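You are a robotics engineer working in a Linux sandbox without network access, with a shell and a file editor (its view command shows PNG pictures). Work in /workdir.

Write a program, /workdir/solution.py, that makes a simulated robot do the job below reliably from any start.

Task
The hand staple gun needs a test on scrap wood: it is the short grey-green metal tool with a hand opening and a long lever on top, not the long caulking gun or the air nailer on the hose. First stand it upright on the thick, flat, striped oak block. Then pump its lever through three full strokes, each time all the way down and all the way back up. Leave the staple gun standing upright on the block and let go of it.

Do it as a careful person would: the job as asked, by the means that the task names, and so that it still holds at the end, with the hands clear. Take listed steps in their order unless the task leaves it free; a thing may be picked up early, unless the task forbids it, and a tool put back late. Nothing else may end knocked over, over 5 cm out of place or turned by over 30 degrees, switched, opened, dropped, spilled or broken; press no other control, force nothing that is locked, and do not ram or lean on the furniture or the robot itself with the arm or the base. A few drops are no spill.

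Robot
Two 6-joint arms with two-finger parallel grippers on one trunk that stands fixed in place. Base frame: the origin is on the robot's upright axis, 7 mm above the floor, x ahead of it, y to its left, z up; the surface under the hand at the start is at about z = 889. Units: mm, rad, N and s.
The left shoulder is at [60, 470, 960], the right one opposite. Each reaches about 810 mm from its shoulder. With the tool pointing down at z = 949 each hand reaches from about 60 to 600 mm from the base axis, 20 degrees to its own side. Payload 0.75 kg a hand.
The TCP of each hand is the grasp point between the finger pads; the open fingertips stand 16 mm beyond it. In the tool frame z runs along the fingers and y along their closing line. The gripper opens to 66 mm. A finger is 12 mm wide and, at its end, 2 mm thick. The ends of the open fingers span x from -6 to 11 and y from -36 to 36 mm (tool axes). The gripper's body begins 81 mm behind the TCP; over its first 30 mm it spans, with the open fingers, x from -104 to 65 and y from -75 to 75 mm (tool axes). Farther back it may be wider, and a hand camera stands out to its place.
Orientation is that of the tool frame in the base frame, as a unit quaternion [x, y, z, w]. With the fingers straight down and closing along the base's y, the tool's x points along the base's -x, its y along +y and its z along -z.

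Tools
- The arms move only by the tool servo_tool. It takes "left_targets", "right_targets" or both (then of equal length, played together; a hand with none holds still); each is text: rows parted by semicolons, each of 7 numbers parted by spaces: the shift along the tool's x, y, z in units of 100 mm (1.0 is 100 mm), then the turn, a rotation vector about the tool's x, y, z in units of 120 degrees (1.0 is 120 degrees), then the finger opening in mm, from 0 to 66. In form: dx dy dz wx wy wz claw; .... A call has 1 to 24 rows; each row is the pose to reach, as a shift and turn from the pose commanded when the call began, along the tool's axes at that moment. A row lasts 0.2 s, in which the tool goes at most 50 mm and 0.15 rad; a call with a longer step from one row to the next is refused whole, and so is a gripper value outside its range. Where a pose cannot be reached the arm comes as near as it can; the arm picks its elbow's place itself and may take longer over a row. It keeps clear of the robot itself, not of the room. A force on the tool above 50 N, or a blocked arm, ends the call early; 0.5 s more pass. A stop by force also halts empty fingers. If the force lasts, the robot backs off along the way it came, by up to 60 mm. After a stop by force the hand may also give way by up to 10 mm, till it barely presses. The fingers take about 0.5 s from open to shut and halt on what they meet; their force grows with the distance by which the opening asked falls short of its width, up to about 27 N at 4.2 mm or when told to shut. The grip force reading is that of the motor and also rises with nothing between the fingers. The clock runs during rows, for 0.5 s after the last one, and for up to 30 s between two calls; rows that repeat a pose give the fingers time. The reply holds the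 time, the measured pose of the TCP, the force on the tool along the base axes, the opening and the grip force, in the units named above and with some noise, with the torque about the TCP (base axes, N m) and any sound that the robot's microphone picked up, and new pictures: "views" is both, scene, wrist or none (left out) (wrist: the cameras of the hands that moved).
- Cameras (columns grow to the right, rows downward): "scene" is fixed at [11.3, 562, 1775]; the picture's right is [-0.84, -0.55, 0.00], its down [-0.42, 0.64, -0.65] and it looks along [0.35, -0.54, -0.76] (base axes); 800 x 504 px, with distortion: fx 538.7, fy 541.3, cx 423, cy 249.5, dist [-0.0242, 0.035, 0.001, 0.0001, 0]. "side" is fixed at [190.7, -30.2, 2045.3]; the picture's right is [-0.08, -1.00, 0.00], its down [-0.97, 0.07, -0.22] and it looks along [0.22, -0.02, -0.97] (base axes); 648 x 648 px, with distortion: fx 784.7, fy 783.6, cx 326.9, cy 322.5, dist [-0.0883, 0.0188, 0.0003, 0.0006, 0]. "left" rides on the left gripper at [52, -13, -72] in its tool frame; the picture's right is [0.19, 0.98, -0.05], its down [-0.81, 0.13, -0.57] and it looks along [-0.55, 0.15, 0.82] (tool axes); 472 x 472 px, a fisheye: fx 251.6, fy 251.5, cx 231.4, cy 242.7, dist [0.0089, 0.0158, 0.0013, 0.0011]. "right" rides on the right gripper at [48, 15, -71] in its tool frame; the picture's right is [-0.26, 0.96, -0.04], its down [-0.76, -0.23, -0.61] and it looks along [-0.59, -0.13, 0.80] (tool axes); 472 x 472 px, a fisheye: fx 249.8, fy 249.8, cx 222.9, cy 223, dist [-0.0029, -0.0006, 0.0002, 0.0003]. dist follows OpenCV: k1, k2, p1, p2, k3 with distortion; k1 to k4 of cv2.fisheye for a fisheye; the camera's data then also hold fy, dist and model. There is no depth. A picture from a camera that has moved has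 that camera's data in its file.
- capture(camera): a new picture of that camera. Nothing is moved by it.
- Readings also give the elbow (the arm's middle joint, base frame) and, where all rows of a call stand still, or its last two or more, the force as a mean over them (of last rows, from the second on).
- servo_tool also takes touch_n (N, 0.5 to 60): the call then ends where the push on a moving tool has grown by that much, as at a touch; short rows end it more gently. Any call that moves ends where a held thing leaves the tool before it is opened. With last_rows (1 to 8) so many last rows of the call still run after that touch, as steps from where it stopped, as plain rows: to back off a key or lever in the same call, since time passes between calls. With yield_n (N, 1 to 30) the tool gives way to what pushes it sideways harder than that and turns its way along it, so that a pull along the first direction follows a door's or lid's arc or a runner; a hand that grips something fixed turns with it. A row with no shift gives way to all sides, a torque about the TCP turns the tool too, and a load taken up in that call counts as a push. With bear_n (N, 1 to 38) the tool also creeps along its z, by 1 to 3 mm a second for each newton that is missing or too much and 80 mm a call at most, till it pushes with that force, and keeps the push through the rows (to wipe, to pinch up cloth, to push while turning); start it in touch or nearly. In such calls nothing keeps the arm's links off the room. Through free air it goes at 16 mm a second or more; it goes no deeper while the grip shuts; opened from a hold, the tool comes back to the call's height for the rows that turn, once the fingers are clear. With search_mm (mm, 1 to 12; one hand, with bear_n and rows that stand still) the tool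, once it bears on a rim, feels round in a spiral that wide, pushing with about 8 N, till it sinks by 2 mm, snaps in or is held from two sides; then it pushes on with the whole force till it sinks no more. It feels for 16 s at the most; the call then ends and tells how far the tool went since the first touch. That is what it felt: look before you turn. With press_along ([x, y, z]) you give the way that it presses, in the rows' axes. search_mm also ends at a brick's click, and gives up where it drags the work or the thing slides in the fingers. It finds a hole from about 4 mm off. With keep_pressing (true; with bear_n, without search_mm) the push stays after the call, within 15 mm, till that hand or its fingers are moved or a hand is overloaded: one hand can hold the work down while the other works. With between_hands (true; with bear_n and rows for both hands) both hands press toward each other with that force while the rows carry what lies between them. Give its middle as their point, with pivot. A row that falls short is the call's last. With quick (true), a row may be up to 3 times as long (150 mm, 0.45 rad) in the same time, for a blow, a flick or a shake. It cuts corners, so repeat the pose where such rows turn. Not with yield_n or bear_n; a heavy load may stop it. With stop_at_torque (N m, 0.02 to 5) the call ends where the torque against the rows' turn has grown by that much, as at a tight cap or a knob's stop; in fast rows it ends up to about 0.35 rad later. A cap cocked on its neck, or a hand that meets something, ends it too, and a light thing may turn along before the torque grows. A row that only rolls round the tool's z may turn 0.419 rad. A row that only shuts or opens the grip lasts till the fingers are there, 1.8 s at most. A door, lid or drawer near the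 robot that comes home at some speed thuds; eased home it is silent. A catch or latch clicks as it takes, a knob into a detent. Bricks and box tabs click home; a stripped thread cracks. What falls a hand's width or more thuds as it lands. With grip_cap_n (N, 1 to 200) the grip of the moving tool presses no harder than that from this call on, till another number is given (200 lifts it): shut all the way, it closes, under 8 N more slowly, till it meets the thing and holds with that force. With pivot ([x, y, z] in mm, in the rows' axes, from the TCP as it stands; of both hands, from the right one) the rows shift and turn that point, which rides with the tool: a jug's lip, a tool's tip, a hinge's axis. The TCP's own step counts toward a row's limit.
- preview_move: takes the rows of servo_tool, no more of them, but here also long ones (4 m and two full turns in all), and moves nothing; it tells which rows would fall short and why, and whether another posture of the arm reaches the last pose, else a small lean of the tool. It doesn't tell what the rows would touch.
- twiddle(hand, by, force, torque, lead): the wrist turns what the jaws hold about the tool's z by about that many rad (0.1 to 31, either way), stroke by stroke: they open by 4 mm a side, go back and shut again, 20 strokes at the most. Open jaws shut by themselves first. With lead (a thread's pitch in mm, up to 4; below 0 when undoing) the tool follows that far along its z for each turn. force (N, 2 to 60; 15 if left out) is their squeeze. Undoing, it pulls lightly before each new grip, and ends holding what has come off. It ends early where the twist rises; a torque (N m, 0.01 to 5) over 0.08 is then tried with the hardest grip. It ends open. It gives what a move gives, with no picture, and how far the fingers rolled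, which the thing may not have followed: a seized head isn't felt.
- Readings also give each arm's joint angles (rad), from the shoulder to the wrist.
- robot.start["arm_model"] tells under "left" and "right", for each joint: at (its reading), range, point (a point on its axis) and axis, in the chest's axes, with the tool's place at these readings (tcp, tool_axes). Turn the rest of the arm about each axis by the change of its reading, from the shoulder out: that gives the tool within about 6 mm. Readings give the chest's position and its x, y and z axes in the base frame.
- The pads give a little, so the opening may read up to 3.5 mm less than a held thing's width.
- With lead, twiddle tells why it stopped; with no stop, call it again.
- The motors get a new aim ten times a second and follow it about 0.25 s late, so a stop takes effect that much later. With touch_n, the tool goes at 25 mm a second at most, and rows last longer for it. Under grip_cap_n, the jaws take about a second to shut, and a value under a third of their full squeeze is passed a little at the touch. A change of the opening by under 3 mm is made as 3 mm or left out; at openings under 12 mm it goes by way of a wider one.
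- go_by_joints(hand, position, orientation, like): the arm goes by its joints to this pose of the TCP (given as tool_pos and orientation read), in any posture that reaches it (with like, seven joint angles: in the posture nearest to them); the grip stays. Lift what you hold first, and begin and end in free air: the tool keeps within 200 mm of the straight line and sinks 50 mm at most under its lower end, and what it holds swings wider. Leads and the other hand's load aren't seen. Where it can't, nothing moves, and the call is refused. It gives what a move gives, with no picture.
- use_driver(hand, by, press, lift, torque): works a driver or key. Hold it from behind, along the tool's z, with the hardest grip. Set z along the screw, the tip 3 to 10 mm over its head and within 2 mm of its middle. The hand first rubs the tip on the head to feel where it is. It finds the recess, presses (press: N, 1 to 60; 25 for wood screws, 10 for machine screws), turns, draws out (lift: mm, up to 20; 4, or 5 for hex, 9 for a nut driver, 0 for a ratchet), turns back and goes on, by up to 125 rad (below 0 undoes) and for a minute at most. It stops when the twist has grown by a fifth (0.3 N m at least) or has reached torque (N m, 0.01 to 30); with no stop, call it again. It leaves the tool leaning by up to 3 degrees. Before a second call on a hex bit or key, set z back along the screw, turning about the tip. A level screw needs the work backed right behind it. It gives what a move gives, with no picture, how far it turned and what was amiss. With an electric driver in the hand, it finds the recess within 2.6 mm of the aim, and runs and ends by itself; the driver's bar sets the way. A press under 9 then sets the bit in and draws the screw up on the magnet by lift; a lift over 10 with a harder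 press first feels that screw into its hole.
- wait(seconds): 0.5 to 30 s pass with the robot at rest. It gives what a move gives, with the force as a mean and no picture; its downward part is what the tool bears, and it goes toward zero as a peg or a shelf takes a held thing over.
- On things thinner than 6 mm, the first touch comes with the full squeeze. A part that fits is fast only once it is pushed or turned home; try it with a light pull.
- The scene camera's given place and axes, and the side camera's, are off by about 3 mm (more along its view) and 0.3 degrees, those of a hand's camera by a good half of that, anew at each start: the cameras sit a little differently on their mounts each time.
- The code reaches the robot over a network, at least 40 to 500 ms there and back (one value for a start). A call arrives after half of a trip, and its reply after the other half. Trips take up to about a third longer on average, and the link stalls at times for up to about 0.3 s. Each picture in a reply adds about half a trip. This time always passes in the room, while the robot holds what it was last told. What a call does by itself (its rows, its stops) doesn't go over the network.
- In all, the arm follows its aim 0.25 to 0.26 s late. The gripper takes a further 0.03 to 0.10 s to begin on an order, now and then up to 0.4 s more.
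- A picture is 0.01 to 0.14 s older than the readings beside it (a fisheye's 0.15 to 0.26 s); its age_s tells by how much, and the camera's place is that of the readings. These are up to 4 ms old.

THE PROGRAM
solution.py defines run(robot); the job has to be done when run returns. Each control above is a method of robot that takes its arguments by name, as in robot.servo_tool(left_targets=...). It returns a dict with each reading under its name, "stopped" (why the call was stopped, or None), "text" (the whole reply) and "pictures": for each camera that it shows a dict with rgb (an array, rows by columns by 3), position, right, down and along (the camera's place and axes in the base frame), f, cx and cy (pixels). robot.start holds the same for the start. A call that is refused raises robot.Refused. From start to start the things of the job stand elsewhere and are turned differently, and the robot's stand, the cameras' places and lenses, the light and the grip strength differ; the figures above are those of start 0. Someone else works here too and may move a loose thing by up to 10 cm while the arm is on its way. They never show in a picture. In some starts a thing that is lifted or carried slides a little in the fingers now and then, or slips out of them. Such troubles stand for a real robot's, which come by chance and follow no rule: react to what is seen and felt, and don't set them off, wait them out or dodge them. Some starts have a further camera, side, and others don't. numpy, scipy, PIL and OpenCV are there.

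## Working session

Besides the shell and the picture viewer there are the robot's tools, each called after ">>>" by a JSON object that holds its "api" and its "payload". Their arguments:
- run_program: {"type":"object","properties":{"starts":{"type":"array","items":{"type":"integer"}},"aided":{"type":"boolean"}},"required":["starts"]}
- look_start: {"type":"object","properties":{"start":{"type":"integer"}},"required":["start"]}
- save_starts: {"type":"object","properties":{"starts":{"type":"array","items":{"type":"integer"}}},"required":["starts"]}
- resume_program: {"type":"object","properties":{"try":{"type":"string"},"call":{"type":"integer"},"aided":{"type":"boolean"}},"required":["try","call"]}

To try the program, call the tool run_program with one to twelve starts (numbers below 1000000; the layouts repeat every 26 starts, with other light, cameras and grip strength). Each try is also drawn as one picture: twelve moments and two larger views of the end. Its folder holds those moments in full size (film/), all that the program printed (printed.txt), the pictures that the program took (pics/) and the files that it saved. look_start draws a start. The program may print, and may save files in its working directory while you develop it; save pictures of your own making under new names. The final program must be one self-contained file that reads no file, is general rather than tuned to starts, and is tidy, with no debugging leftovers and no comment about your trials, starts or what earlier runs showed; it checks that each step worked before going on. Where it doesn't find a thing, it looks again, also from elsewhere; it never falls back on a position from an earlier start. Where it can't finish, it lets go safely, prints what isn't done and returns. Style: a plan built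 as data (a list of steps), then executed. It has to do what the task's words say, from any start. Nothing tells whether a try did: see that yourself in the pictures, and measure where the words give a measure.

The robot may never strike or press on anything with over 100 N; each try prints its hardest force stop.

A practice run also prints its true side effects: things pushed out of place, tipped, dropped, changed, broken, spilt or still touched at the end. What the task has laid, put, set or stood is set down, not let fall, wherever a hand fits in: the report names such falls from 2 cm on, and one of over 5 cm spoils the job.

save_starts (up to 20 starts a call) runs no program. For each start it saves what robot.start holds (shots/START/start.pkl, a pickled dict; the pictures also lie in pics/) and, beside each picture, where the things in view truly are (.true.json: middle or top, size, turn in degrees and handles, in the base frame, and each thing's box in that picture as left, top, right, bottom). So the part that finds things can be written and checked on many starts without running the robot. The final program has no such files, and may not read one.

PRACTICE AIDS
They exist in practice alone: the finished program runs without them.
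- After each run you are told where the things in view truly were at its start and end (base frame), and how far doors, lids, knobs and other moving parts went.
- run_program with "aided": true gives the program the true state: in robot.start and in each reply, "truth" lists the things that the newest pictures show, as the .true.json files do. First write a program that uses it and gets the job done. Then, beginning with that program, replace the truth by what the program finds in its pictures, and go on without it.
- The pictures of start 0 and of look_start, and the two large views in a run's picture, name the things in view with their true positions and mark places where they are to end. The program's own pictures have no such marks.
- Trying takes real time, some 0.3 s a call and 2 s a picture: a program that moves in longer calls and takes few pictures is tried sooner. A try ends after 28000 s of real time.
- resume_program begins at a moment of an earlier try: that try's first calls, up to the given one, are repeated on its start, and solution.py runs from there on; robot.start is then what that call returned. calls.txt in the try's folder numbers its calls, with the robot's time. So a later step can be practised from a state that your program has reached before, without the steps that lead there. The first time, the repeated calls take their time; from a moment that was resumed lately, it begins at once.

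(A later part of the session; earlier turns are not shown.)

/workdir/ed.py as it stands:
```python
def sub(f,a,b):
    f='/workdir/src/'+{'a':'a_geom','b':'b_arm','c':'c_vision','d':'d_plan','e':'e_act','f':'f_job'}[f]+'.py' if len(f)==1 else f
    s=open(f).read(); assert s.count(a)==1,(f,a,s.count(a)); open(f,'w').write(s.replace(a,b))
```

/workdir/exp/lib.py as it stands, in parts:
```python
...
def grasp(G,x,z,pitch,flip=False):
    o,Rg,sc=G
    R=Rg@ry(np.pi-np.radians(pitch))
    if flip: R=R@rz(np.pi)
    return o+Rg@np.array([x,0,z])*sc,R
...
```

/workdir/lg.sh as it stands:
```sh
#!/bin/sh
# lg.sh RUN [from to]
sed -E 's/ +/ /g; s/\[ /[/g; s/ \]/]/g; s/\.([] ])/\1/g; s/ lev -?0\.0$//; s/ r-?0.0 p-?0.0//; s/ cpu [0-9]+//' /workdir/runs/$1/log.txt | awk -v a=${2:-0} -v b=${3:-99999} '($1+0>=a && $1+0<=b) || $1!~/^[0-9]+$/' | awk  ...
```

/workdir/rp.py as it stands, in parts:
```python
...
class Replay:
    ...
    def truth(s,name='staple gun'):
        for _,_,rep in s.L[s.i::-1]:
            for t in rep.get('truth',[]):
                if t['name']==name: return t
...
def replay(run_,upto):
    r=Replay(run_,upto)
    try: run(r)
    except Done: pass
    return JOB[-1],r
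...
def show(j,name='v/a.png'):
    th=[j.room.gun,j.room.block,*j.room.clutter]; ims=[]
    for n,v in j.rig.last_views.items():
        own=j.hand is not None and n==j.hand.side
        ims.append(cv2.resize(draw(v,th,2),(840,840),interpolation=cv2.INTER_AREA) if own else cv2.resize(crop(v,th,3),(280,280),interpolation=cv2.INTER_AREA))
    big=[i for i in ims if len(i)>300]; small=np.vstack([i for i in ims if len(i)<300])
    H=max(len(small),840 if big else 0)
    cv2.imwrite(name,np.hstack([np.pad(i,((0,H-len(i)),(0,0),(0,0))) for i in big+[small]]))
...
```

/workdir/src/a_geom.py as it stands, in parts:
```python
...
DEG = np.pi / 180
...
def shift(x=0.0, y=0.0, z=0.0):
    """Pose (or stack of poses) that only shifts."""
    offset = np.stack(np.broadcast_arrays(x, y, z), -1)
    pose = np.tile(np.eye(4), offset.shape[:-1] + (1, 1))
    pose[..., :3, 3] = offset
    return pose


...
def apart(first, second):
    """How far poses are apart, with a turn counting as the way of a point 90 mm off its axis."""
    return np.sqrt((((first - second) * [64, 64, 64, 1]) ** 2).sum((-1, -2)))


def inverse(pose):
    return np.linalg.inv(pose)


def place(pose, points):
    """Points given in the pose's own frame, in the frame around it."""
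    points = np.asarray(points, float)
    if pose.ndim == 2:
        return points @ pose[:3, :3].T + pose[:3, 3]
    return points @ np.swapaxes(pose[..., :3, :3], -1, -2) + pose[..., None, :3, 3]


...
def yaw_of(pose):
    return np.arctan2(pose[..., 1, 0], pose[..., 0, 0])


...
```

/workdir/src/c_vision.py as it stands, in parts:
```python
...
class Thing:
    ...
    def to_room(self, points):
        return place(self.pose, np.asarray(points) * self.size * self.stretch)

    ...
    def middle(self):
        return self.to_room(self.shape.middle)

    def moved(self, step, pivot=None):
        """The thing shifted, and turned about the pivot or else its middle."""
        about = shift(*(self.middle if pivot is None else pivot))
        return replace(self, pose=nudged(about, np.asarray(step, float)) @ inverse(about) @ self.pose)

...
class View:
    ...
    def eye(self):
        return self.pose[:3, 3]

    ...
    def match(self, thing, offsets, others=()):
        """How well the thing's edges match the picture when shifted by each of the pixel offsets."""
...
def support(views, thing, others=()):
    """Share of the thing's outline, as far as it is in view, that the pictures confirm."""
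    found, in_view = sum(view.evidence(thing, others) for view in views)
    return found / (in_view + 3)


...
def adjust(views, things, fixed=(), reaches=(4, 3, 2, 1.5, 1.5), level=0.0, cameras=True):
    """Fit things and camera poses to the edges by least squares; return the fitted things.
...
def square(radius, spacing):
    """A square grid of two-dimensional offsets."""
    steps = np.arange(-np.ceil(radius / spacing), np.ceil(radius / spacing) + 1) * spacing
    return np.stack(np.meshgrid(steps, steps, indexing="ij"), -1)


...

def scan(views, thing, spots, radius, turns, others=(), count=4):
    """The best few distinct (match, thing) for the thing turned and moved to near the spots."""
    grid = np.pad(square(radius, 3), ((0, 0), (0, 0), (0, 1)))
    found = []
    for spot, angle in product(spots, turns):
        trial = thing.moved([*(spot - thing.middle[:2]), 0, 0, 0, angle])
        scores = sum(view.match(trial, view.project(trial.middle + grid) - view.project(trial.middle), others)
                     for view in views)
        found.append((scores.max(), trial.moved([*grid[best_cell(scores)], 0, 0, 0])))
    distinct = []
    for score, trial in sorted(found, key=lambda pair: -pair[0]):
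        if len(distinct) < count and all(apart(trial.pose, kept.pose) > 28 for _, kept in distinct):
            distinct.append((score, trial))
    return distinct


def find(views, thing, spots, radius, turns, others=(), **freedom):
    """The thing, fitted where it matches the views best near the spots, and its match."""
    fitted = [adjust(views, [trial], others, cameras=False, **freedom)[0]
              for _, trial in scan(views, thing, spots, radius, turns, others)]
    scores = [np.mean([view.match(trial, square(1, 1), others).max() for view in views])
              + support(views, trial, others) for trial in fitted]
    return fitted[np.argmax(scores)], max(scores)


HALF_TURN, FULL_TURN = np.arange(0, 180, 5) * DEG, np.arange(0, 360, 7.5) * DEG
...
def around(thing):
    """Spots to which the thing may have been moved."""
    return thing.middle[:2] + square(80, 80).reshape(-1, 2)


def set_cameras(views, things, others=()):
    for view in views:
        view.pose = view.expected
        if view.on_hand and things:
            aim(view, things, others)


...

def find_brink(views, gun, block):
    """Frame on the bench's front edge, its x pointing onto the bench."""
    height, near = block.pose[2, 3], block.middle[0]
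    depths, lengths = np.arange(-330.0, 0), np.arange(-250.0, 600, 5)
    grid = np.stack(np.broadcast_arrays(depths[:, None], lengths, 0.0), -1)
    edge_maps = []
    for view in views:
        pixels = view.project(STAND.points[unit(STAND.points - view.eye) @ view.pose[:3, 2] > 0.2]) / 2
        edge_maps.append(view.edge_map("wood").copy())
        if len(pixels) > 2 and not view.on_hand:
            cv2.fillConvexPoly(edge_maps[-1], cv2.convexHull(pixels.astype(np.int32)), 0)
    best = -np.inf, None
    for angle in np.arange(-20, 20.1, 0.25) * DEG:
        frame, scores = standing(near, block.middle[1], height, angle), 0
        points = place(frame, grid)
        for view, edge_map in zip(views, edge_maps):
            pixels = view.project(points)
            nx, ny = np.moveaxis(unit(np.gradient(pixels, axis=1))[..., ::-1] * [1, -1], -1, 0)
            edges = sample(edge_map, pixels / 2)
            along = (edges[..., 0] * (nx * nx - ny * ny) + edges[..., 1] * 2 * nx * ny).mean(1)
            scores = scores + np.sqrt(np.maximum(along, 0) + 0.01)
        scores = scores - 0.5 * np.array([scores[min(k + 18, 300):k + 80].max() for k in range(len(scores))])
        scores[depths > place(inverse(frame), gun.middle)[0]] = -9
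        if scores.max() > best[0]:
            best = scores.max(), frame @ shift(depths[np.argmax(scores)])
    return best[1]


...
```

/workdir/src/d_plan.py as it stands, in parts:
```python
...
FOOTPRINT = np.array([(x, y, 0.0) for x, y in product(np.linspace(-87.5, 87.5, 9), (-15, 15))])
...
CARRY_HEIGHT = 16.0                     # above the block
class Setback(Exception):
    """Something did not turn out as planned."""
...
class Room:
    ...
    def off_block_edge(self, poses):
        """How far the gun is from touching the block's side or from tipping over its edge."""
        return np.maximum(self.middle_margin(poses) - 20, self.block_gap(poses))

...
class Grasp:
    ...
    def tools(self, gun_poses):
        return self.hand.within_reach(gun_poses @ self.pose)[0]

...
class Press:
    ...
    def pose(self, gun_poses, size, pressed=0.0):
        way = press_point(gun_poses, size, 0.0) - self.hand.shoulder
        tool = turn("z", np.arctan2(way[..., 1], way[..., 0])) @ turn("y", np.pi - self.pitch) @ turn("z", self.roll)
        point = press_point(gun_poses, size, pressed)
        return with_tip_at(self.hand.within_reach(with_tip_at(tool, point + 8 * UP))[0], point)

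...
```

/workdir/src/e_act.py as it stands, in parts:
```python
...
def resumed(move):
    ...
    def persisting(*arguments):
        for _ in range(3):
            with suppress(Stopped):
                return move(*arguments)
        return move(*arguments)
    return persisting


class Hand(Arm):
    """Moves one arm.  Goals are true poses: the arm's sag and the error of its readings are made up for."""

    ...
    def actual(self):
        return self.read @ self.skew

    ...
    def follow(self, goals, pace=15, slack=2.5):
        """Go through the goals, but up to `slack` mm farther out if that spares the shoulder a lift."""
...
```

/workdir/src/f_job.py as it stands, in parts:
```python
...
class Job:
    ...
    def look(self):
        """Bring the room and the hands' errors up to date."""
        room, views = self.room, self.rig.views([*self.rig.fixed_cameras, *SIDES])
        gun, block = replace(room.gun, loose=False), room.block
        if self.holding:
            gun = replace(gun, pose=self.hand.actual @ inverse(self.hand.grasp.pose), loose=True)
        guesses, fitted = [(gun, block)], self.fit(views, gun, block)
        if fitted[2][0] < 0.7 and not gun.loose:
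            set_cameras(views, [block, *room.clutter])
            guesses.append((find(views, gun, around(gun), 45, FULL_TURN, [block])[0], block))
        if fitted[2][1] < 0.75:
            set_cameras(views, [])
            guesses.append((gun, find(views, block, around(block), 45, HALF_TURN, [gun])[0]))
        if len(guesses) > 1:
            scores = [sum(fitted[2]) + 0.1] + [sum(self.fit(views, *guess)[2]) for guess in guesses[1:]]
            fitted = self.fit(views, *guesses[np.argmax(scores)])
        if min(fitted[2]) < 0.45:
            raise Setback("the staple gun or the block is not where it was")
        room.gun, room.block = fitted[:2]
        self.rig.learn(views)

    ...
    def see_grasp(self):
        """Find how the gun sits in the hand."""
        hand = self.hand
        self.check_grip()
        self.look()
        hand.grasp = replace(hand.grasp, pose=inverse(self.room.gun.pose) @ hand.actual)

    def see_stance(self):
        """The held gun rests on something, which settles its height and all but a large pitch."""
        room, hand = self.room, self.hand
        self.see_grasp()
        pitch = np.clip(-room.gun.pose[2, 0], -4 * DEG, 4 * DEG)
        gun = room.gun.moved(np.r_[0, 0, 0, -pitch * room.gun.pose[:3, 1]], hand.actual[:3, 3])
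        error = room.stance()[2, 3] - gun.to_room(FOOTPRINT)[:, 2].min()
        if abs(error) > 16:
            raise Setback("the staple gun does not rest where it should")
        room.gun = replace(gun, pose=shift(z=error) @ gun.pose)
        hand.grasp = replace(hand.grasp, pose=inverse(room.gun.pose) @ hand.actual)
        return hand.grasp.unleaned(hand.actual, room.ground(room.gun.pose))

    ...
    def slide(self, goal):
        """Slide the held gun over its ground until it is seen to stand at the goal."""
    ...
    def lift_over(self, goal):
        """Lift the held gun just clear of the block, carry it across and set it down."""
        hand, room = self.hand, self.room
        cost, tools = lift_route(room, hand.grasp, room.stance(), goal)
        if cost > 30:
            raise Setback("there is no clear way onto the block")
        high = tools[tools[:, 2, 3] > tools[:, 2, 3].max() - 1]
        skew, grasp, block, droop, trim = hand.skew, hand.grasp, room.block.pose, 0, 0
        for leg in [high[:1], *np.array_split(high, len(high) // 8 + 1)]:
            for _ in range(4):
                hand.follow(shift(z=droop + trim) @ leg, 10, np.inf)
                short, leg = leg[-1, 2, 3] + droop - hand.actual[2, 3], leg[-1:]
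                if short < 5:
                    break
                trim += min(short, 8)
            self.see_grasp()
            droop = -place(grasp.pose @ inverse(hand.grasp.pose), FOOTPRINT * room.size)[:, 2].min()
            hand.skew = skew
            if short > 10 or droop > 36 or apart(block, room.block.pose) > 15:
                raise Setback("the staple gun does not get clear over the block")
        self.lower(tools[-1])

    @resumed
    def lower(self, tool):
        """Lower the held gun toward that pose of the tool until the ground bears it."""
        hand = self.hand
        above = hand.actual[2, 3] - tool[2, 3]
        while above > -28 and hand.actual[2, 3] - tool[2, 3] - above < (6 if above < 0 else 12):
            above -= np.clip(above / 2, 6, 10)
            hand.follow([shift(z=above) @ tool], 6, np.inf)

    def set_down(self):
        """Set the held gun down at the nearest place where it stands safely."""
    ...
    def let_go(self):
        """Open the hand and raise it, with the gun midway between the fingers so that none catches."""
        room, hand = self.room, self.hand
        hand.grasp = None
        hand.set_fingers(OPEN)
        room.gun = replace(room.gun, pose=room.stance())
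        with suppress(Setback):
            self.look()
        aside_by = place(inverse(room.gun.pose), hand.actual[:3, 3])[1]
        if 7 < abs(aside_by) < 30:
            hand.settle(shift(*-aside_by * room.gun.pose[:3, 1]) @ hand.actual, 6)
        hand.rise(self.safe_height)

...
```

```bash
cd /workdir && ls runs | tail -12 && python chk.py '024*' && ./lg.sh 024_start271 0 110 | cut -c1-210
```

```text
023_start233
023_start50017
024_start260
024_start264
024_start267
024_start269
024_start271
024_start273
024_start276
024_start281
024_start282
024_start295
024_start260 t277 peaks [24.0, 24.0, 24.0] F46 margin 12 tilt end 0 max 2 hi 62 takes 2 surveys 1 side 
024_start264 t421 peaks [24.0, 24.0, 24.0] F40 margin 37 tilt end 0 max 6 hi 57 takes 3 surveys 2  
024_start267 t356 peaks [24.0, 24.0, 24.0] F43 margin 21 tilt end 0 max 4 hi 57 takes 2 surveys 1 side 
024_start269 t801 peaks [] F0 margin -205 tilt end 0 max 6 hi 0 takes 9 surveys 9  
024_start271 t780 peaks [] F0 margin -118 tilt end 20 max 20 hi 39 takes 1 surveys 9  
024_start273 t260 peaks [24.0, 24.0, 24.0] F42 margin 35 tilt end 0 max 8 hi 61 takes 1 surveys 1 side 
024_start276 t239 peaks [24.0, 24.0, 24.0] F42 margin 33 tilt end 0 max 7 hi 61 takes 2 surveys 1 side 
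024_start281 t275 peaks [24.0, 24.0, 24.0] F45 margin 38 tilt end 0 max 4 hi 52 takes 2 surveys 1 side 
024_start282 t296 peaks [24.0, 24.0, 24.0] F45 margin 36 tilt end 0 max 15 hi 54 takes 2 surveys 1 side 
024_start295 t801 peaks [] F0 margin -201 tilt end 0 max 2 hi 0 takes 9 surveys 9 side 
0 NO SIDE
0 STEP get_clear
1 mv l z1220.9 e-2,3,1 d252 L4 F10,-1,13 g66 | T [620 208 920] y88.0 t0
2 mv r z1220.3 e-2,0,0 d252 L7 F0,0,-7 g66 
5 mv l z1302.2 e-6,4,3 d228 L0 F-6,0,-15 g66 
7 mv r z1301.4 e-4,-1,2 d228 L1 F-6,0,-13 g66 
11 look [627.7 207 864] y88.1 err [7.7 -1 -2] 0.1 sup sc0.85/64 le0.78/58 ri0.69/17 blk 0.93 lv-2 skew 
11 STEP take L x18 p-41f [627.7 207 864 88.1]
12 mv l z1065.4 e-2,3,-3 d141 L9 F-29,-6,-8 g66 
16 look [628.2 206.5 864] y88.5 err [8.2 -1.5 -2] 0.5 sup sc0.82/35 le0.63/66 ri0.71/18 blk 0.92 lv0 skew [1.9 6.3 3.5 1.8 3.2 1] 
17 mv l z1006.3 e0,2,-2 d132 L9 F-32,-7,-7 g66 
21 look [628.6 205.6 864] y88.2 err [8.6 -2.4 -2] 0.2 sup sc0.42/16 le0.74/92 ri0.71/18 blk 0.92 lv-2 skew [4.9 2.4 -4.1 2 4.6 0.9] 
22 mv l z958.8 e1,0,-10 d133 L21 F18,3,2 g66 
23 mv l z971.7 e0,1,-3 d135 L33 F36,8,3 g66 
24 mv l z971.4 d138 L34 F7,1,0 g22 
24 STEP slide [569 142.4 864 132]
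28 look [632.1 201.9 861.3] y89.6 r-1.7 p1.8 err [10.5 -4.5 -4.7] 1.6 sup sc0.50/16 le0.88/71 ri0.62/18 blk 0.94 lv0 skew [5.1 1.1 -7.5 0.5 3.5 0.3] 
29 mv l z967.7 e-1,2,-2 d214 L31 F26,5,0 g22 | T [598 202 920] y106.0 t0
30 mv l z967.9 e0,7,-2 d236 L30 F23,6,1 g22 | T [578 167 920] y116.0 t0
31 mv l z969.7 e-1,3,0 d249 L29 F20,4,0 g22 | T [564 143 920] y130.0 t1
31 STEP lower [555.5 155.1 967.7 130.7]
32 mv l z969.4 e0,3,6 d249 L7 F8,1,7 g22 | T [564 142 920] y130.0 t0
33 mv l z969.3 e1,4,12 d249 L1 F9,4,11 g22 | T [565 142 920] y131.0 t0
37 look [573.9 140.8 863.4] y130.2 r-0.2 p0.1 err [8.7 -1.2 -2.5] -0.8 sup sc0.79/30 le0.78/64 ri0.74/42 blk 0.93 lv0 skew [8 0.2 -7.3 -0.1 4.1 0.8] 
37 STEP lift_over [496.4 -56.5 899.5 121.5]
38 mv l z1018.5 e-1,0,-3 d234 L36 F-16,-1,-15 g22 | T [572 142 965] y131.0 t5
42 look [576.2 146.1 910.7] y131.3 r-0.2 p-4.9 err [7.1 -0.5 -0.5] 0.3 sup sc0.83/31 le0.74/59 ri0.81/34 blk 0.94 lv0 skew [7.4 1.9 -6.9 0.1 3.9 1.5] | T [572 143 965] y131.0 t5
43 mv l z1026.6 e-3,2,-3 d230 L25 F-23,0,-12 g22 | T [530 98 948] y128.0 t20
47 look [543.3 93.8 919.8] y128.9 r-2.7 p-6.7 err [15.2 -10.7 25.5] 0.9 sup sc0.36/42 le0.62/58 ri0.29/44 blk 0.93 lv28 skew [8.3 2.5 -7.3 0.5 3.7 1.6] 
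48 mv l z1036.8 e-2,11,6 d211 L17 F-27,3,-9 g22 | T [514 43 958] y125.0 t19
52 !! SETBACK in look the staple gun or the block is not where it was
52 look [543.3 93.8 919.8] y128.9 r-2.7 p-6.7 err [31.2 44.3 15.5] 3.9 sup sc0.36/42 le0.62/58 ri0.29/44 blk 0.93 lv28 skew [8.1 -0.5 -7.2 0.2 4.1 0.8] 
52 STEP get_clear
52 STEP set_down
53 mv l z1041.0 e-2,9,4 d196 L20 F-30,2,-12 g22 | T [519 30 963] y125.0 t18
53 STEP lower [519.9 8.2 1006.2 124.3]
54 mv l z1037.2 e-1,10,6 d197 L9 F13,2,8 g22 | T [519 33 960] y125.0 t15
55 mv l z1032.8 e2,9,12 d199 L4 F23,3,14 g22 | T [517 37 958] y125.0 t11
56 mv l z1032.2 e2,9,19 d201 L-2 F22,3,15 g22 | T [517 37 958] y125.0 t11 lev 0.2
60 look [551.7 10.1 927.5] y126.8 r-7.3 p0.8 err [28.8 -30.5 23.1] 1.8 sup sc0.33/49 le0.69/66 ri0.40/55 blk 0.86 lv28 skew [7.8 7.4 -6.7 0.8 3.6 2.4] | T [517 37 958] y125.0 t11 lev 0.4
60 STEP let_go
61 mv l z1025.5 d203 L4 F3,0,5 g66 | T [496 82 942] y47.0 t20
65 !! SETBACK in look the staple gun or the block is not where it was
65 look [551.7 10.1 899.5] y126.8 err [55.7 -71.9 11.5] 79.8 sup sc0.25/41 le0.32/80 ri0.31/58 blk 0.87 lv-2 skew [7.6 7.4 -6.9 0.8 3.6 2.4] 
66 mv l z1023.9 e0,-1,-2 d200 L9 F-25,-1,-5 g66 
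67 mv l z1097.7 e-1,1,-2 d165 L10 F-28,0,-12 g66 
68 mv l z1300.6 e1,0,2 d230 L3 F9,0,15 g66 
70 mv l z1220.6 e0,-2,0 d253 L4 F10,-1,13 g66 
71 mv r z1220.8 e-1,1,1 d258 L4 F9,1,11 g66 
74 mv l z1299.2 e-2,2,0 d231 L3 F-7,-1,-16 g66 
76 mv r z1298.1 e-2,-1,-1 d238 L4 F-8,0,-14 g66 
81 mv l z1220.6 e-1,-1,0 d253 L4 F9,-1,14 g66 
82 mv r z1220.8 e-1,1,1 d258 L4 F8,0,13 g66 
85 mv l z1313.0 e-2,2,-1 d194 L5 F-13,3,-19 g66 
87 mv r z1312.0 e-2,-2,-2 d201 L6 F-12,-3,-17 g66 
92 mv l z1222.3 e1,-1,2 d252 L2 F10,0,12 g66 
93 mv r z1221.6 e1,0,1 d257 L3 F9,1,10 g66 
96 mv l z1299.1 e-2,0,0 d217 L3 F-6,-5,-17 g66 
98 mv r z1298.3 e-1,-1,-1 d227 L4 F-6,1,-15 g66 
102 !! SETBACK in survey the staple gun and the oak block were not both found
102 look [551.7 10.1 899.5] y126.8 err [55.7 -71.9 11.5] 79.8 sup sc0.25/41 le0.32/80 ri0.31/58 blk 0.87 lv-2 skew 
102 STEP get_clear
103 mv l z1221.3 e-1,-1,1 d252 L3 F9,1,14 g66 
104 mv r z1220.8 e-1,1,1 d257 L4 F9,2,12 g66 
107 mv l z1298.3 e-3,1,-1 d231 L7 F-1,0,-10 g66 
109 mv r z1298.4 e-3,-2,-1 d238 L8 F-2,0,-10 g66 
```

```bash
cd /workdir && cat rp.py dev.py ed.py t_plan.py mkres.py crops.py
```

```text
# replay a recorded run offline with the current sources: R=replay(run,upto) -> job
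from dev import *
from PIL import Image
class Done(BaseException): pass
class Replay:
    class Refused(Exception): pass
    def __init__(s,run,upto):
        s.run=run; s.L=pickle.load(open(f'runs/{run}/rec.pkl','rb')); s.i=0; s.upto=upto; s.F=dict(zip([i for i,l in enumerate(s.L) if l[0]=='capture'],[f for f in sorted(glob.glob(f'runs/{run}/pics/*.png'),key=lambda f:int(os.path.basename(f).split('_')[0])) if '/000_' not in f])); s.start=s.get(0)
    def get(s,i):
        rep=s.L[i][2]
        for c,p in rep['pictures'].items():
            f=s.F.get(i,f'runs/{s.run}/pics/{i:03d}_{c}.png'); assert c in os.path.basename(f)
            if os.path.exists(f): p['rgb']=np.array(Image.open(f).convert('RGB'))
        return rep
    def __getattr__(s,n):
        def f(**k):
            if s.i>=min(s.upto,len(s.L)-1): raise Done
            if n=='wait':
                while s.L[s.i+1][0]!=n: s.i+=1
            if s.L[s.i+1][0]!=n: return next(l[2] for l in s.L[s.i::-1] if l[0]!='capture')
            s.i+=1; return s.get(s.i)
        return f
    def truth(s,name='staple gun'):
        for _,_,rep in s.L[s.i::-1]:
            for t in rep.get('truth',[]):
                if t['name']==name: return t
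JOB=[]
_ji=Job.__init__
def _init(s,r): _ji(s,r); JOB.append(s)
Job.__init__=_init
def replay(run_,upto):
    r=Replay(run_,upto)
    try: run(r)
    except Done: pass
    return JOB[-1],r
def crop(v,things,K=3,R=70,c=None):
    u,w=v.project(things[0].middle if c is None else c).astype(int); im=draw(v,things,K); im=cv2.copyMakeBorder(im,*[R*K]*4,cv2.BORDER_CONSTANT)
    return im[w*K:(w+2*R)*K,u*K:(u+2*R)*K]
def show(j,name='v/a.png'):
    th=[j.room.gun,j.room.block,*j.room.clutter]; ims=[]
    for n,v in j.rig.last_views.items():
        own=j.hand is not None and n==j.hand.side
        ims.append(cv2.resize(draw(v,th,2),(840,840),interpolation=cv2.INTER_AREA) if own else cv2.resize(crop(v,th,3),(280,280),interpolation=cv2.INTER_AREA))
    big=[i for i in ims if len(i)>300]; small=np.vstack([i for i in ims if len(i)<300])
    H=max(len(small),840 if big else 0)
    cv2.imwrite(name,np.hstack([np.pad(i,((0,H-len(i)),(0,0),(0,0))) for i in big+[small]]))
if __name__=='__main__':
    j,r=replay(sys.argv[1],int(sys.argv[2])); show(j); print(j.room.gun.pose,j.room.gun.size,j.room.gun.stretch,r.truth())
import glob,time,sys,os
os.environ.setdefault('OPENBLAS_NUM_THREADS','1')
for _f in sorted(glob.glob('/workdir/src/*.py')): exec(compile(open(_f).read(),_f,'exec'))
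cv2.setNumThreads(1)
from common import load,starts,pickle
from mont import mont
np.set_printoptions(suppress=True,precision=2,linewidth=200)
def truthposes(th):
    g=th['staple gun']; b=th['oak worktop offcut']; s=b['size'][0]/260; z=g['foot_top_z'][0]
    return standing(*g['centre'][:2],z,g['yaw']*DEG),standing(*b['centre'][:2],z,b['yaw']*DEG),s
def mkview(arms,rep,n): return View(n,rep['pictures'][n],[p for a in arms for p in a.visible_parts(rep,n)])
def draw(view,things,K=1,brink=None):
    im=view.picture['rgb'][...,::-1]; im=(255*(im/255.)**0.75).astype('uint8'); im[...,2]=np.where(view.clear>0,im[...,2],im[...,2]//2+70)
    im=cv2.resize(im,None,fx=K,fy=K,interpolation=cv2.INTER_CUBIC)
    for t in things:
        _,px,_,_,o=view.outline(t,without(things,t))
        for (u,v),oo in zip((px+.5)*K,o):
            if oo or K>1: cv2.circle(im,(int(u),int(v)),1,(0,255,0) if oo else (255,0,0),-1)
    if brink is not None:
        for u,v in (view.project(place(brink,[[0,y,0] for y in range(-300,700,20)]))+.5)*K: cv2.circle(im,(int(u),int(v)),2,(255,255,0),-1)
    return im
def err(t,T,sym=False):
    d=t.pose[:3,3]-T[:3,3]; a=wrapped(yaw_of(t.pose)-yaw_of(T)); a=wrapped(2*a)/2 if sym else a
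    return np.r_[d,a/DEG].round(1)
def sub(f,a,b):
    f='/workdir/src/'+{'a':'a_geom','b':'b_arm','c':'c_vision','d':'d_plan','e':'e_act','f':'f_job'}[f]+'.py' if len(f)==1 else f
    s=open(f).read(); assert s.count(a)==1,(f,a,s.count(a)); open(f,'w').write(s.replace(a,b))
from dev import *
def getroom(s):
    d,th=load(s); w=pickle.load(open(f'v/w{s}.pkl','rb')); z=w['size']
    return Room(Thing(gun_shape(),'steel',w['gun'],z),Thing(BLOCK,'wood',w['block'],z),[Thing(BOARD if b else CRADLE,'wood',p,z) for b,p in w['cl']],w['brink']),[Arm(d,h) for h in SIDES]
def gname(g): return '%s%s x%d p%d%s'%(g.hand.side[0].upper(),'',g.pose[0,3],round(np.arcsin(g.pose[0,2])/DEG),'f' if g.pose[1,1]<0 else '')
def one(s):
    room,hands=getroom(s%100)
    if s>=100:
        r=np.random.default_rng(s)
        while True:
            g=room.gun.moved([*r.uniform(-70,70,2),0,0,0,r.uniform(-3.14,3.14)])
            if room.block_gap(g.pose)>15 and room.clearance(g.pose,GUN_HULL*room.size)>15 and place(inverse(room.brink),g.to_room(FOOTPRINT))[:,0].min()>0: break
        room=replace(room,gun=g)
    t0=time.time(); im=np.full((300,470,3),255,np.uint8)
    px=lambda p:np.stack([(450-p[...,1])*.45,(950-p[...,0])*.45],-1).astype(np.int32)
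    for t in [room.block,*room.clutter]:
        for u,v in px(t.to_room(t.shape.points)): cv2.circle(im,(int(u),int(v)),1,(0,0,200) if t.shape is BOARD else (60,130,180),-1)
    cv2.polylines(im,[px(place(room.brink,[[0,-500,0],[0,800,0]]))],0,(200,200,0))
    def dg(P,c,w=1):
        cv2.polylines(im,[px(place(P,FOOTPRINT[[0,1,-1,-2]]*room.size))],1,c,w)
        if w>1: cv2.circle(im,tuple(int(k) for k in px(place(P,[70,0,0]))),5,c,-1)
    o=f'{s}:'; here=room.gun.pose
    try:
        mv=Planner(room,hands).moves(); o+=f' {time.time()-t0:.0f}s'
        for g,S in mv:
            o+=f' | {gname(g)} l{np.arcsin(g.pose[2,1])/DEG:.0f} d{g.hand.leverage(S[0]@g.pose):.0f}'
            for A,B in zip(S,S[1:]):
                if apart(A,B)<1: continue
                hop=B[2,3]>A[2,3]+20; c,R=(lift_route if hop else slide_route)(room,g,A,B); R=R@inverse(g.pose)
                o+=f' {"H" if hop else "s"}{apart(A,B):.0f}/c{c:.1f}/t{tilt_of(R).max()/DEG:.0f}'
                for Q in R[::2]: dg(Q,(160,160,255) if hop else (255,200,200) if g.hand.side=='left' else (180,230,180))
            here=S[-1]
        for g,S in mv: dg(S[-1],(255,0,0) if g.hand.side=='left' else (0,140,0),2)
        p=best_press(replace(room,gun=replace(room.gun,pose=here)),hands)
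        o+=f' | m{room.block_margin(here):.0f} press {p.hand.side[0]} {p.pitch/DEG:.0f} {p.roll/DEG:.0f} c{p.cost(here[None],room)[0]:.1f}'
    except Setback as e: o+=' FAIL'
    dg(room.gun.pose,(0,0,0),2)
    return o,im
if __name__=='__main__':
    from multiprocessing import Pool
    ss=[int(x) for x in sys.argv[1:]] or list(range(26)); ims=[]
    for o,im in Pool(2).imap(one,ss): print(o,flush=True); ims.append(im)
    mont(ims,5,'v/a.png',0.8,ss)
# python mkres.py RUN CALL exp/file.py -> solution.py with COMMAND dict for resume
from t_tau2 import *
run_,call,f=sys.argv[1],int(sys.argv[2]),sys.argv[3]; CC={}
for i,a,C,rep in replay(run_):
    if i<=call: CC[a.side]=C.tolist()
open('exp/_r.py','w').write('\nCOMMAND=%r\n'%CC+open(f).read()); os.system('./build.sh exp/_r.py')
# crops.py RUN lookcall... : raw crops of the looks that end at these calls
from rp import *
r=Replay(sys.argv[1],9999); rows=[]
for e in map(int,sys.argv[2:]):
    cs=[]; c=e
    while r.L[c][0]=='capture': cs.insert(0,c); c-=1
    r.i=e; t=np.array(r.truth()['centre']); ims=[]
    for c in cs:
        n,p=list(r.get(c)['pictures'].items())[0]; v=View(n,p,[])
        if length(v.eye-t)<260: ims.append(cv2.resize(p['rgb'],(330,330),interpolation=cv2.INTER_AREA)); continue
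        u,w=v.project(t).astype(int); R=int(150*p['f']/length(v.eye-t))
        im=cv2.copyMakeBorder(p['rgb'],R,R,R,R,0)[max(w,0):w+2*R,max(u,0):u+2*R]; ims.append(cv2.resize(im,(330,330),interpolation=cv2.INTER_CUBIC))
    rows.append(np.hstack(ims))
W=max(x.shape[1] for x in rows)
Image.fromarray(np.vstack([np.pad(x,((0,0),(0,W-x.shape[1]),(0,0))) for x in rows])).save('v/a.png')
```

```bash
cd /workdir && cp -r src old/src_v5 && cat > /tmp/e1.py <<'EOF'
from ed import *
sub('c','''def scan(views, thing, spots, radius, turns, others=(), count=4):
    """The best few distinct (match, thing) for the thing turned and moved to near the spots."""
    grid = np.pad(square(radius, 3), ((0, 0), (0, 0), (0, 1)))
    found = []
    for spot, angle in product(spots, turns):
        trial = thing.moved([*(spot - thing.middle[:2]), 0, 0, 0, angle])
        scores''','''def scan(views, trials, grid, others, count=4):
    """The best few distinct (match, thing) for these trial things, each shifted over the grid."""
    found = []
    for trial in trials:
        scores''')
sub('c','''def find(views, thing, spots, radius, turns, others=(), **freedom):
    """The thing, fitted where it matches the views best near the spots, and its match."""
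    fitted = [adjust(views, [trial], others, cameras=False, **freedom)[0]
              for _, trial in scan(views, thing, spots, radius, turns, others)]
''','''def find(views, thing, spots, radius, turns, others=(), **freedom):
    """The thing, fitted where it matches the views best near the spots, and its match."""
    trials = [thing.moved([*(spot - thing.middle[:2]), 0, 0, 0, angle]) for spot, angle in product(spots, turns)]
    fitted = [adjust(views, [trial], others, cameras=False, **freedom)[0]
              for _, trial in scan(views, trials, square(radius, 3) @ np.eye(2, 3), others)]
''')
sub('c','''def find_brink(''','''def find_slipped(views, gun, block):
    """Likely poses of the gun if it has slid and turned between the fingers."""
    along, across, up = gun.pose[:3, :3].T
    trials = [gun.moved([0, 0, 0, *(pitch * across)]) for pitch in np.arange(-45, 46, 5) * DEG]
    return [trial for _, trial in scan(views, trials, square(70, 3) @ [along, up], [block], 2)]


def find_brink(''')
sub('f','''        if fitted[2][0] < 0.7 and not gun.loose:
            set_cameras(views, [block, *room.clutter])
            guesses.append((find(views, gun, around(gun), 45, FULL_TURN, [block])[0], block))
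''','''        if fitted[2][0] < 0.7:
            set_cameras(views, [block, *room.clutter])
            if gun.loose:
                far_views = [view for view in views if view.name != self.hand.side]
                guesses += [(slipped, block) for slipped in find_slipped(far_views, gun, block)]
            else:
                guesses.append((find(views, gun, around(gun), 45, FULL_TURN, [block])[0], block))
''')
EOF
PYTHONPATH=. python /tmp/e1.py && cat > /tmp/t1.py <<'EOF'
from rp import *
j,r=replay('024_start271',42)
for e in (47,52,60):
    r.upto=e; t0=time.time()
    try: j.see_grasp()
    except Setback as x: print(x)
    g=j.room.gun; t=r.truth(); V=list(j.rig.last_views.values())
    print(r.i,g.to_room([0,0,57.5])-t['centre'],yaw_of(g.pose)/DEG,t['yaw'],'p',-g.pose[2,0]/DEG,'r',g.pose[2,1]/DEG,t['tilt'],[round(support([v],g,[j.room.block]),2) for v in V],j.hand.grasp.pose[:3,3],time.time()-t0)
    show(j,'v/a%d.png'%e)
EOF
PYTHONPATH=. python /tmp/t1.py
```

```text
Traceback (most recent call last):
  File "/tmp/t1.py", line 1, in <module>
    from rp import *
  File "/workdir/rp.py", line 2, in <module>
    from dev import *
  File "/workdir/dev.py", line 3, in <module>
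    for _f in sorted(glob.glob('/workdir/src/*.py')): exec(compile(open(_f).read(),_f,'exec'))
                                                      ~~~~^^^^^^^^^^^^^^^^^^^^^^^^^^^^^^^^^^^^
  File "/workdir/src/a_geom.py", line 15, in <module>
    import cv2
ModuleNotFoundError: No module named 'cv2'
```

```bash
cd /workdir && echo $PYTHONPATH; cp /tmp/t1.py t1.py; python t1.py
```

```text
47 [ 6.99 -0.25 -2.25] 128.44809526849298 128.0 p 19.744099879226997 r -1.174313855524889 20 [np.float64(0.85), np.float64(0.74), np.float64(0.75)] [-30.67   1.28 129.41] 1.6915786266326904
52 [ 7.02 -1.12 -2.  ] 125.76915681087003 125.0 p 19.084560208340832 r -2.9874963754548354 19 [np.float64(0.84), np.float64(0.75), np.float64(0.71)] [-30.31   1.66 128.37] 0.45200657844543457
60 [ 6.92 -1.07 -3.21] 125.68372274486357 125.0 p 9.500127364294071 r -6.379745802663932 11 [np.float64(0.83), np.float64(0.72), np.float64(0.76)] [-30.36   1.34 126.5 ] 0.45408153533935547
```

```bash
cd /workdir && cat > e1.py <<'EOF'
from ed import *
sub('f','''        skew, grasp, block, droop, trim = hand.skew, hand.grasp, room.block.pose, 0, 0
        for leg in [high[:1], *np.array_split(high, len(high) // 8 + 1)]:
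            for _ in range(4):
                hand.follow(shift(z=droop + trim) @ leg, 10, np.inf)
                short, leg = leg[-1, 2, 3] + droop - hand.actual[2, 3], leg[-1:]
                if short < 5:
                    break
                trim += min(short, 8)
            self.see_grasp()
            droop = -place(grasp.pose @ inverse(hand.grasp.pose), FOOTPRINT * room.size)[:, 2].min()
            hand.skew = skew
            if short > 10 or droop > 36 or apart(block, room.block.pose) > 15:
                raise Setback("the staple gun does not get clear over the block")
        self.lower(tools[-1])
''','''        skew, block, boost = hand.skew, room.block.pose, 4
        for leg in [high[:1], *np.array_split(high, len(high) // 7 + 1)]:
            for _ in range(4):
                hand.follow(shift(z=boost) @ leg, 10, np.inf)
                self.see_grasp()
                hand.skew, leg = skew, leg[-1:]
                short = room.block_top + CARRY_HEIGHT - room.gun.to_room(FOOTPRINT)[:, 2].min()
                boost += np.clip(short, -3, 20)
                if short < 6:
                    break
            if short > 10 or boost > 65 or apart(block, room.block.pose) > 15:
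                raise Setback("the staple gun does not get clear over the block")
        self.set_down()
''')
sub('f','''        if abs(error) > 16:
''','''        if abs(error) > 16 or room.off_block_edge(gun.pose) < -8:
''')
sub('f','''            with suppress(Setback):
                self.set_down()
                self.slide(self.see_stance())
            self.let_go()
''','''            for _ in range(3):
                with suppress(Setback):
                    self.see_grasp()
                with suppress(Setback):
                    self.set_down()
                    self.slide(self.see_stance())
                    break
            self.let_go()
''')
EOF
python e1.py; grep -n "CARRY_HEIGHT =" src/*.py; python t_plan.py 9 22 3 20; ./lg.sh 024_start295 0 100 | cut -c1-200
```

```text
src/d_plan.py:9:CARRY_HEIGHT = 16.0                     # above the block
9: 4s | L x-76 p64 l0 d230 s221/c1.0/t3 | R x67 p-68f l-0 d99 s124/c3.0/t11 | R x19 p-72 l0 d161 H259/c0.9/t0 | m12 press r 48 90 c9.1
22: 7s | L x67 p-45f l0 d122 s261/c6.6/t16 | R x11 p-40 l0 d188 s28/c0.1/t0 H142/c0.6/t0 s92/c0.3/t0 | m38 press r 24 0 c1.6
3: 4s | L x18 p-48 l-0 d153 s153/c0.5/t0 H255/c0.9/t0 | m11 press r 12 0 c0.9
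20: 5s | L x19 p-72 l0 d260 s96/c0.3/t0 H290/c1.0/t0 | m14 press r 36 0 c1.9
0 STEP get_clear
1 mv l z1220.4 e-2,-1,0 d253 L7 F0,-1,-7 g66 | T [698 216 1037] y-23.0 t0
2 mv r z1222.0 e-3,0,2 d251 L6 F0,2,-8 g66 
6 mv l z1302.9 e-8,1,4 d228 L3 F-4,0,-12 g66 
8 mv r z1301.2 e-5,-1,2 d227 L1 F-7,0,-15 g66 
12 look [704.3 221.2 971.1] y-22.7 err [6.3 5.2 -4.7] 0.3 sup sc0.90/81 si0.85/61 le0.88/43 ri0.77/23 blk 0.96 lv0 skew 
12 STEP take L x-76 p64 [704.3 221.2 971.1 -22.7]
13 mv l z1196.5 e-2,1,-4 d202 L12 F-19,1,-9 g66 
18 look [704.5 221.1 971.1] y-22.8 err [6.5 5.1 -4.7] 0.2 sup sc0.90/77 si0.83/51 le0.44/41 ri0.77/23 blk 0.96 lv0 skew [7.8 10.7 -6 -0.5 0.8 -0.2] 
19 mv l z1172.8 e-2,2,5 d216 L26 F24,0,8 g66 
24 look [704.7 221.2 971.1] y-22.5 err [6.7 5.2 -4.7] 0.5 sup sc0.90/74 si0.83/45 le0.76/48 ri0.77/23 blk 0.96 lv0 skew [9.7 10.9 -5.1 -0.6 1.2 -0.2] 
25 mv l z1127.8 e-1,1,0 d231 L11 F10,1,6 g66 
26 mv l z1127.6 d231 L12 F12,0,8 g27 | T [698 216 1037] y-22.0 t0
26 STEP slide [614.2 40.8 971.1 -84]
31 look [707.7 224.3 968.9] y-22.7 r1.6 p0.1 err [9.1 6.7 -6.9] -0.7 sup sc0.84/71 si0.81/51 le0.79/62 ri0.75/23 blk 0.95 lv0 skew [8.6 13.4 -5.3 -0.6 1.1 0] 
32 mv l z1128.1 e-2,0,-1 d236 L22 F-21,-5,-12 g27 | T [658 197 1039] y-41.0 t2
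33 mv l z1128.0 e-2,1,-1 d206 L23 F-21,-4,-12 g27 | T [647 156 1040] y-58.0 t2
34 mv l z1128.2 e-2,5,-1 d169 L22 F-28,-6,-14 g27 | T [630 113 1040] y-70.0 t2
35 mv l z1127.1 e-1,5,-2 d142 L23 F-30,-6,-16 g27 | T [614 75 1040] y-78.0 t2
35 STEP lower [612.4 140.5 1126.8 104.5]
36 mv l z1119.9 e-1,3,-1 d146 L21 F27,8,11 g27 | T [615 70 1037] y-78.0 t0 lev 0.8
37 mv l z1118.4 e-1,3,3 d148 L16 F24,8,12 g27 | T [615 69 1037] y-78.0 t0 lev 1.5
38 mv l z1117.2 e-2,2,8 d153 L12 F5,1,3 g27 | T [614 69 1037] y-78.0 t0 lev 2.0
43 look [622 75 969.6] y-78.4 r0.8 p-0.1 err [7.1 5.9 -6.1] -0.4 sup sc0.89/45 si0.76/33 le0.69/65 ri0.80/35 blk 0.95 lv2 skew [10.3 11.2 -0.4 -1.2 0.7 -0.8] 
44 mv l z1128.3 e-2,3,4 d126 L18 F-17,-3,-7 g27 | T [619 45 1037] y-78.0 t0
45 mv l z1126.4 e-1,2,3 d126 L18 F20,4,7 g27 | T [614 40 1037] y-80.0 t1
45 STEP lower [608.3 121.1 1121.9 99.4]
46 mv l z1125.5 e-1,2,5 d127 L10 F3,0,4 g27 | T [613 39 1037] y-80.0 t0 lev 0.3
47 mv l z1123.6 e-2,1,9 d130 L11 F17,5,7 g27 | T [611 39 1037] y-80.0 t0 lev 1.1
52 look [619.5 44.6 970.1] y-80.7 r0.8 p0.3 err [7.7 5.2 -5.7] -0.7 sup sc0.87/44 si0.75/31 le0.73/60 ri0.83/41 blk 0.94 lv2 skew [10.5 10.1 -0.6 -1 0.4 -0.9] 
52 STEP let_go
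53 mv l z1123.8 d130 L11 F-2,0,-1 g66 | T [612 39 1037] y-80.0 t0
58 look [618.4 43.9 971.1] y-80.5 err [6.4 4.9 -4.7] -0.5 sup sc0.87/49 si0.68/44 le0.76/74 ri0.83/41 blk 0.94 lv0 skew [10.4 10.3 0.1 -1 0.6 -0.8] 
59 mv l z1209.4 e7,4,-7 d118 L34 F-3,0,-10 g66 
64 look [618.3 44.1 971.1] y-80.6 err [6.3 5.1 -4.7] -0.6 sup sc0.89/55 si0.73/43 le0.73/31 ri0.82/41 blk 0.95 lv0 skew [8.5 8.2 -1.7 -0.8 0.5 -0.4] 
64 STEP take R x68 p-63f [614.2 40.8 971.1 -84]
65 mv l z1301.6 e-1,-1,3 d229 L3 F8,0,14 g66 
67 mv r z1234.9 e0,-2,-5 d107 L13 F-27,4,-10 g66 
72 look [618.4 43.3 971.1] y-80.4 err [6.4 4.3 -4.7] -0.4 sup sc0.87/34 si0.67/49 le0.85/44 ri0.82/29 blk 0.94 lv0 skew [6 -12.8 -3.5 3.4 -0.3 -1] 
73 mv r z1110.0 e-6,1,-6 d97 L14 F-31,7,-6 g66 
74 mv r z1114.3 e-7,-3,-6 d96 L14 F-29,5,-4 g66 
79 look [618.6 43.8 971.1] y-80.2 err [6.6 4.8 -4.7] -0.2 sup sc0.87/32 si0.68/45 le0.84/44 ri0.82/41 blk 0.93 lv0 skew [9.7 -14.6 0.8 2.8 -0 -1.3] 
80 mv r z1074.6 e-6,0,-1 d98 L10 F-7,2,1 g66 
81 mv r z1072.4 e-8,-4,-5 d97 L20 F4,-1,2 g66 
82 mv r z1080.4 e-8,-3,1 d97 L35 F-11,1,-5 g66 
83 mv r z1079.0 e-9,-3,3 d97 L13 F-7,0,0 g66 
84 mv r z1076.2 d96 L15 F-4,1,0 g35 | T [643 45 1037] y-104.0 t0
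84 STEP slide [614.2 -19.2 971.1 -156]
89 look [642.9 54.9 974.6] y-98.3 r0.6 p1.6 err [-1 8.3 -1.2] 5.7 sup sc0.14/28 si0.26/40 le0.76/56 ri0.85/32 blk 0.93 lv28 skew [11.6 -11.8 1.4 2.6 -0 -1.8] 
89 !! SETBACK in slide there is no clear way for the staple gun
89 STEP get_clear
89 STEP set_down
90 mv r z1076.4 e6,-5,0 d96 L27 F18,-6,2 g35 
90 STEP lower [623 -20.7 1076.4 -68.3]
91 mv r z1076.3 e6,-5,6 d96 L20 F30,-8,6 g35 | T [644 45 1037] y-105.0 t0
92 mv r z1076.4 e6,-4,12 d95 L14 F-3,0,0 g35 | T [644 45 1037] y-106.0 t0
97 look [650.1 48.2 972.6] y-105.8 r-0.0 p-1.1 err [6.5 4.4 -3.2] 0.2 sup sc0.87/26 si0.62/45 le0.85/59 ri0.69/20 blk 0.93 lv0 skew [10.4 -14.2 2 2.5 0.2 -1.7] 
97 STEP slide [650.7 50.2 971.1 -105.8]
```

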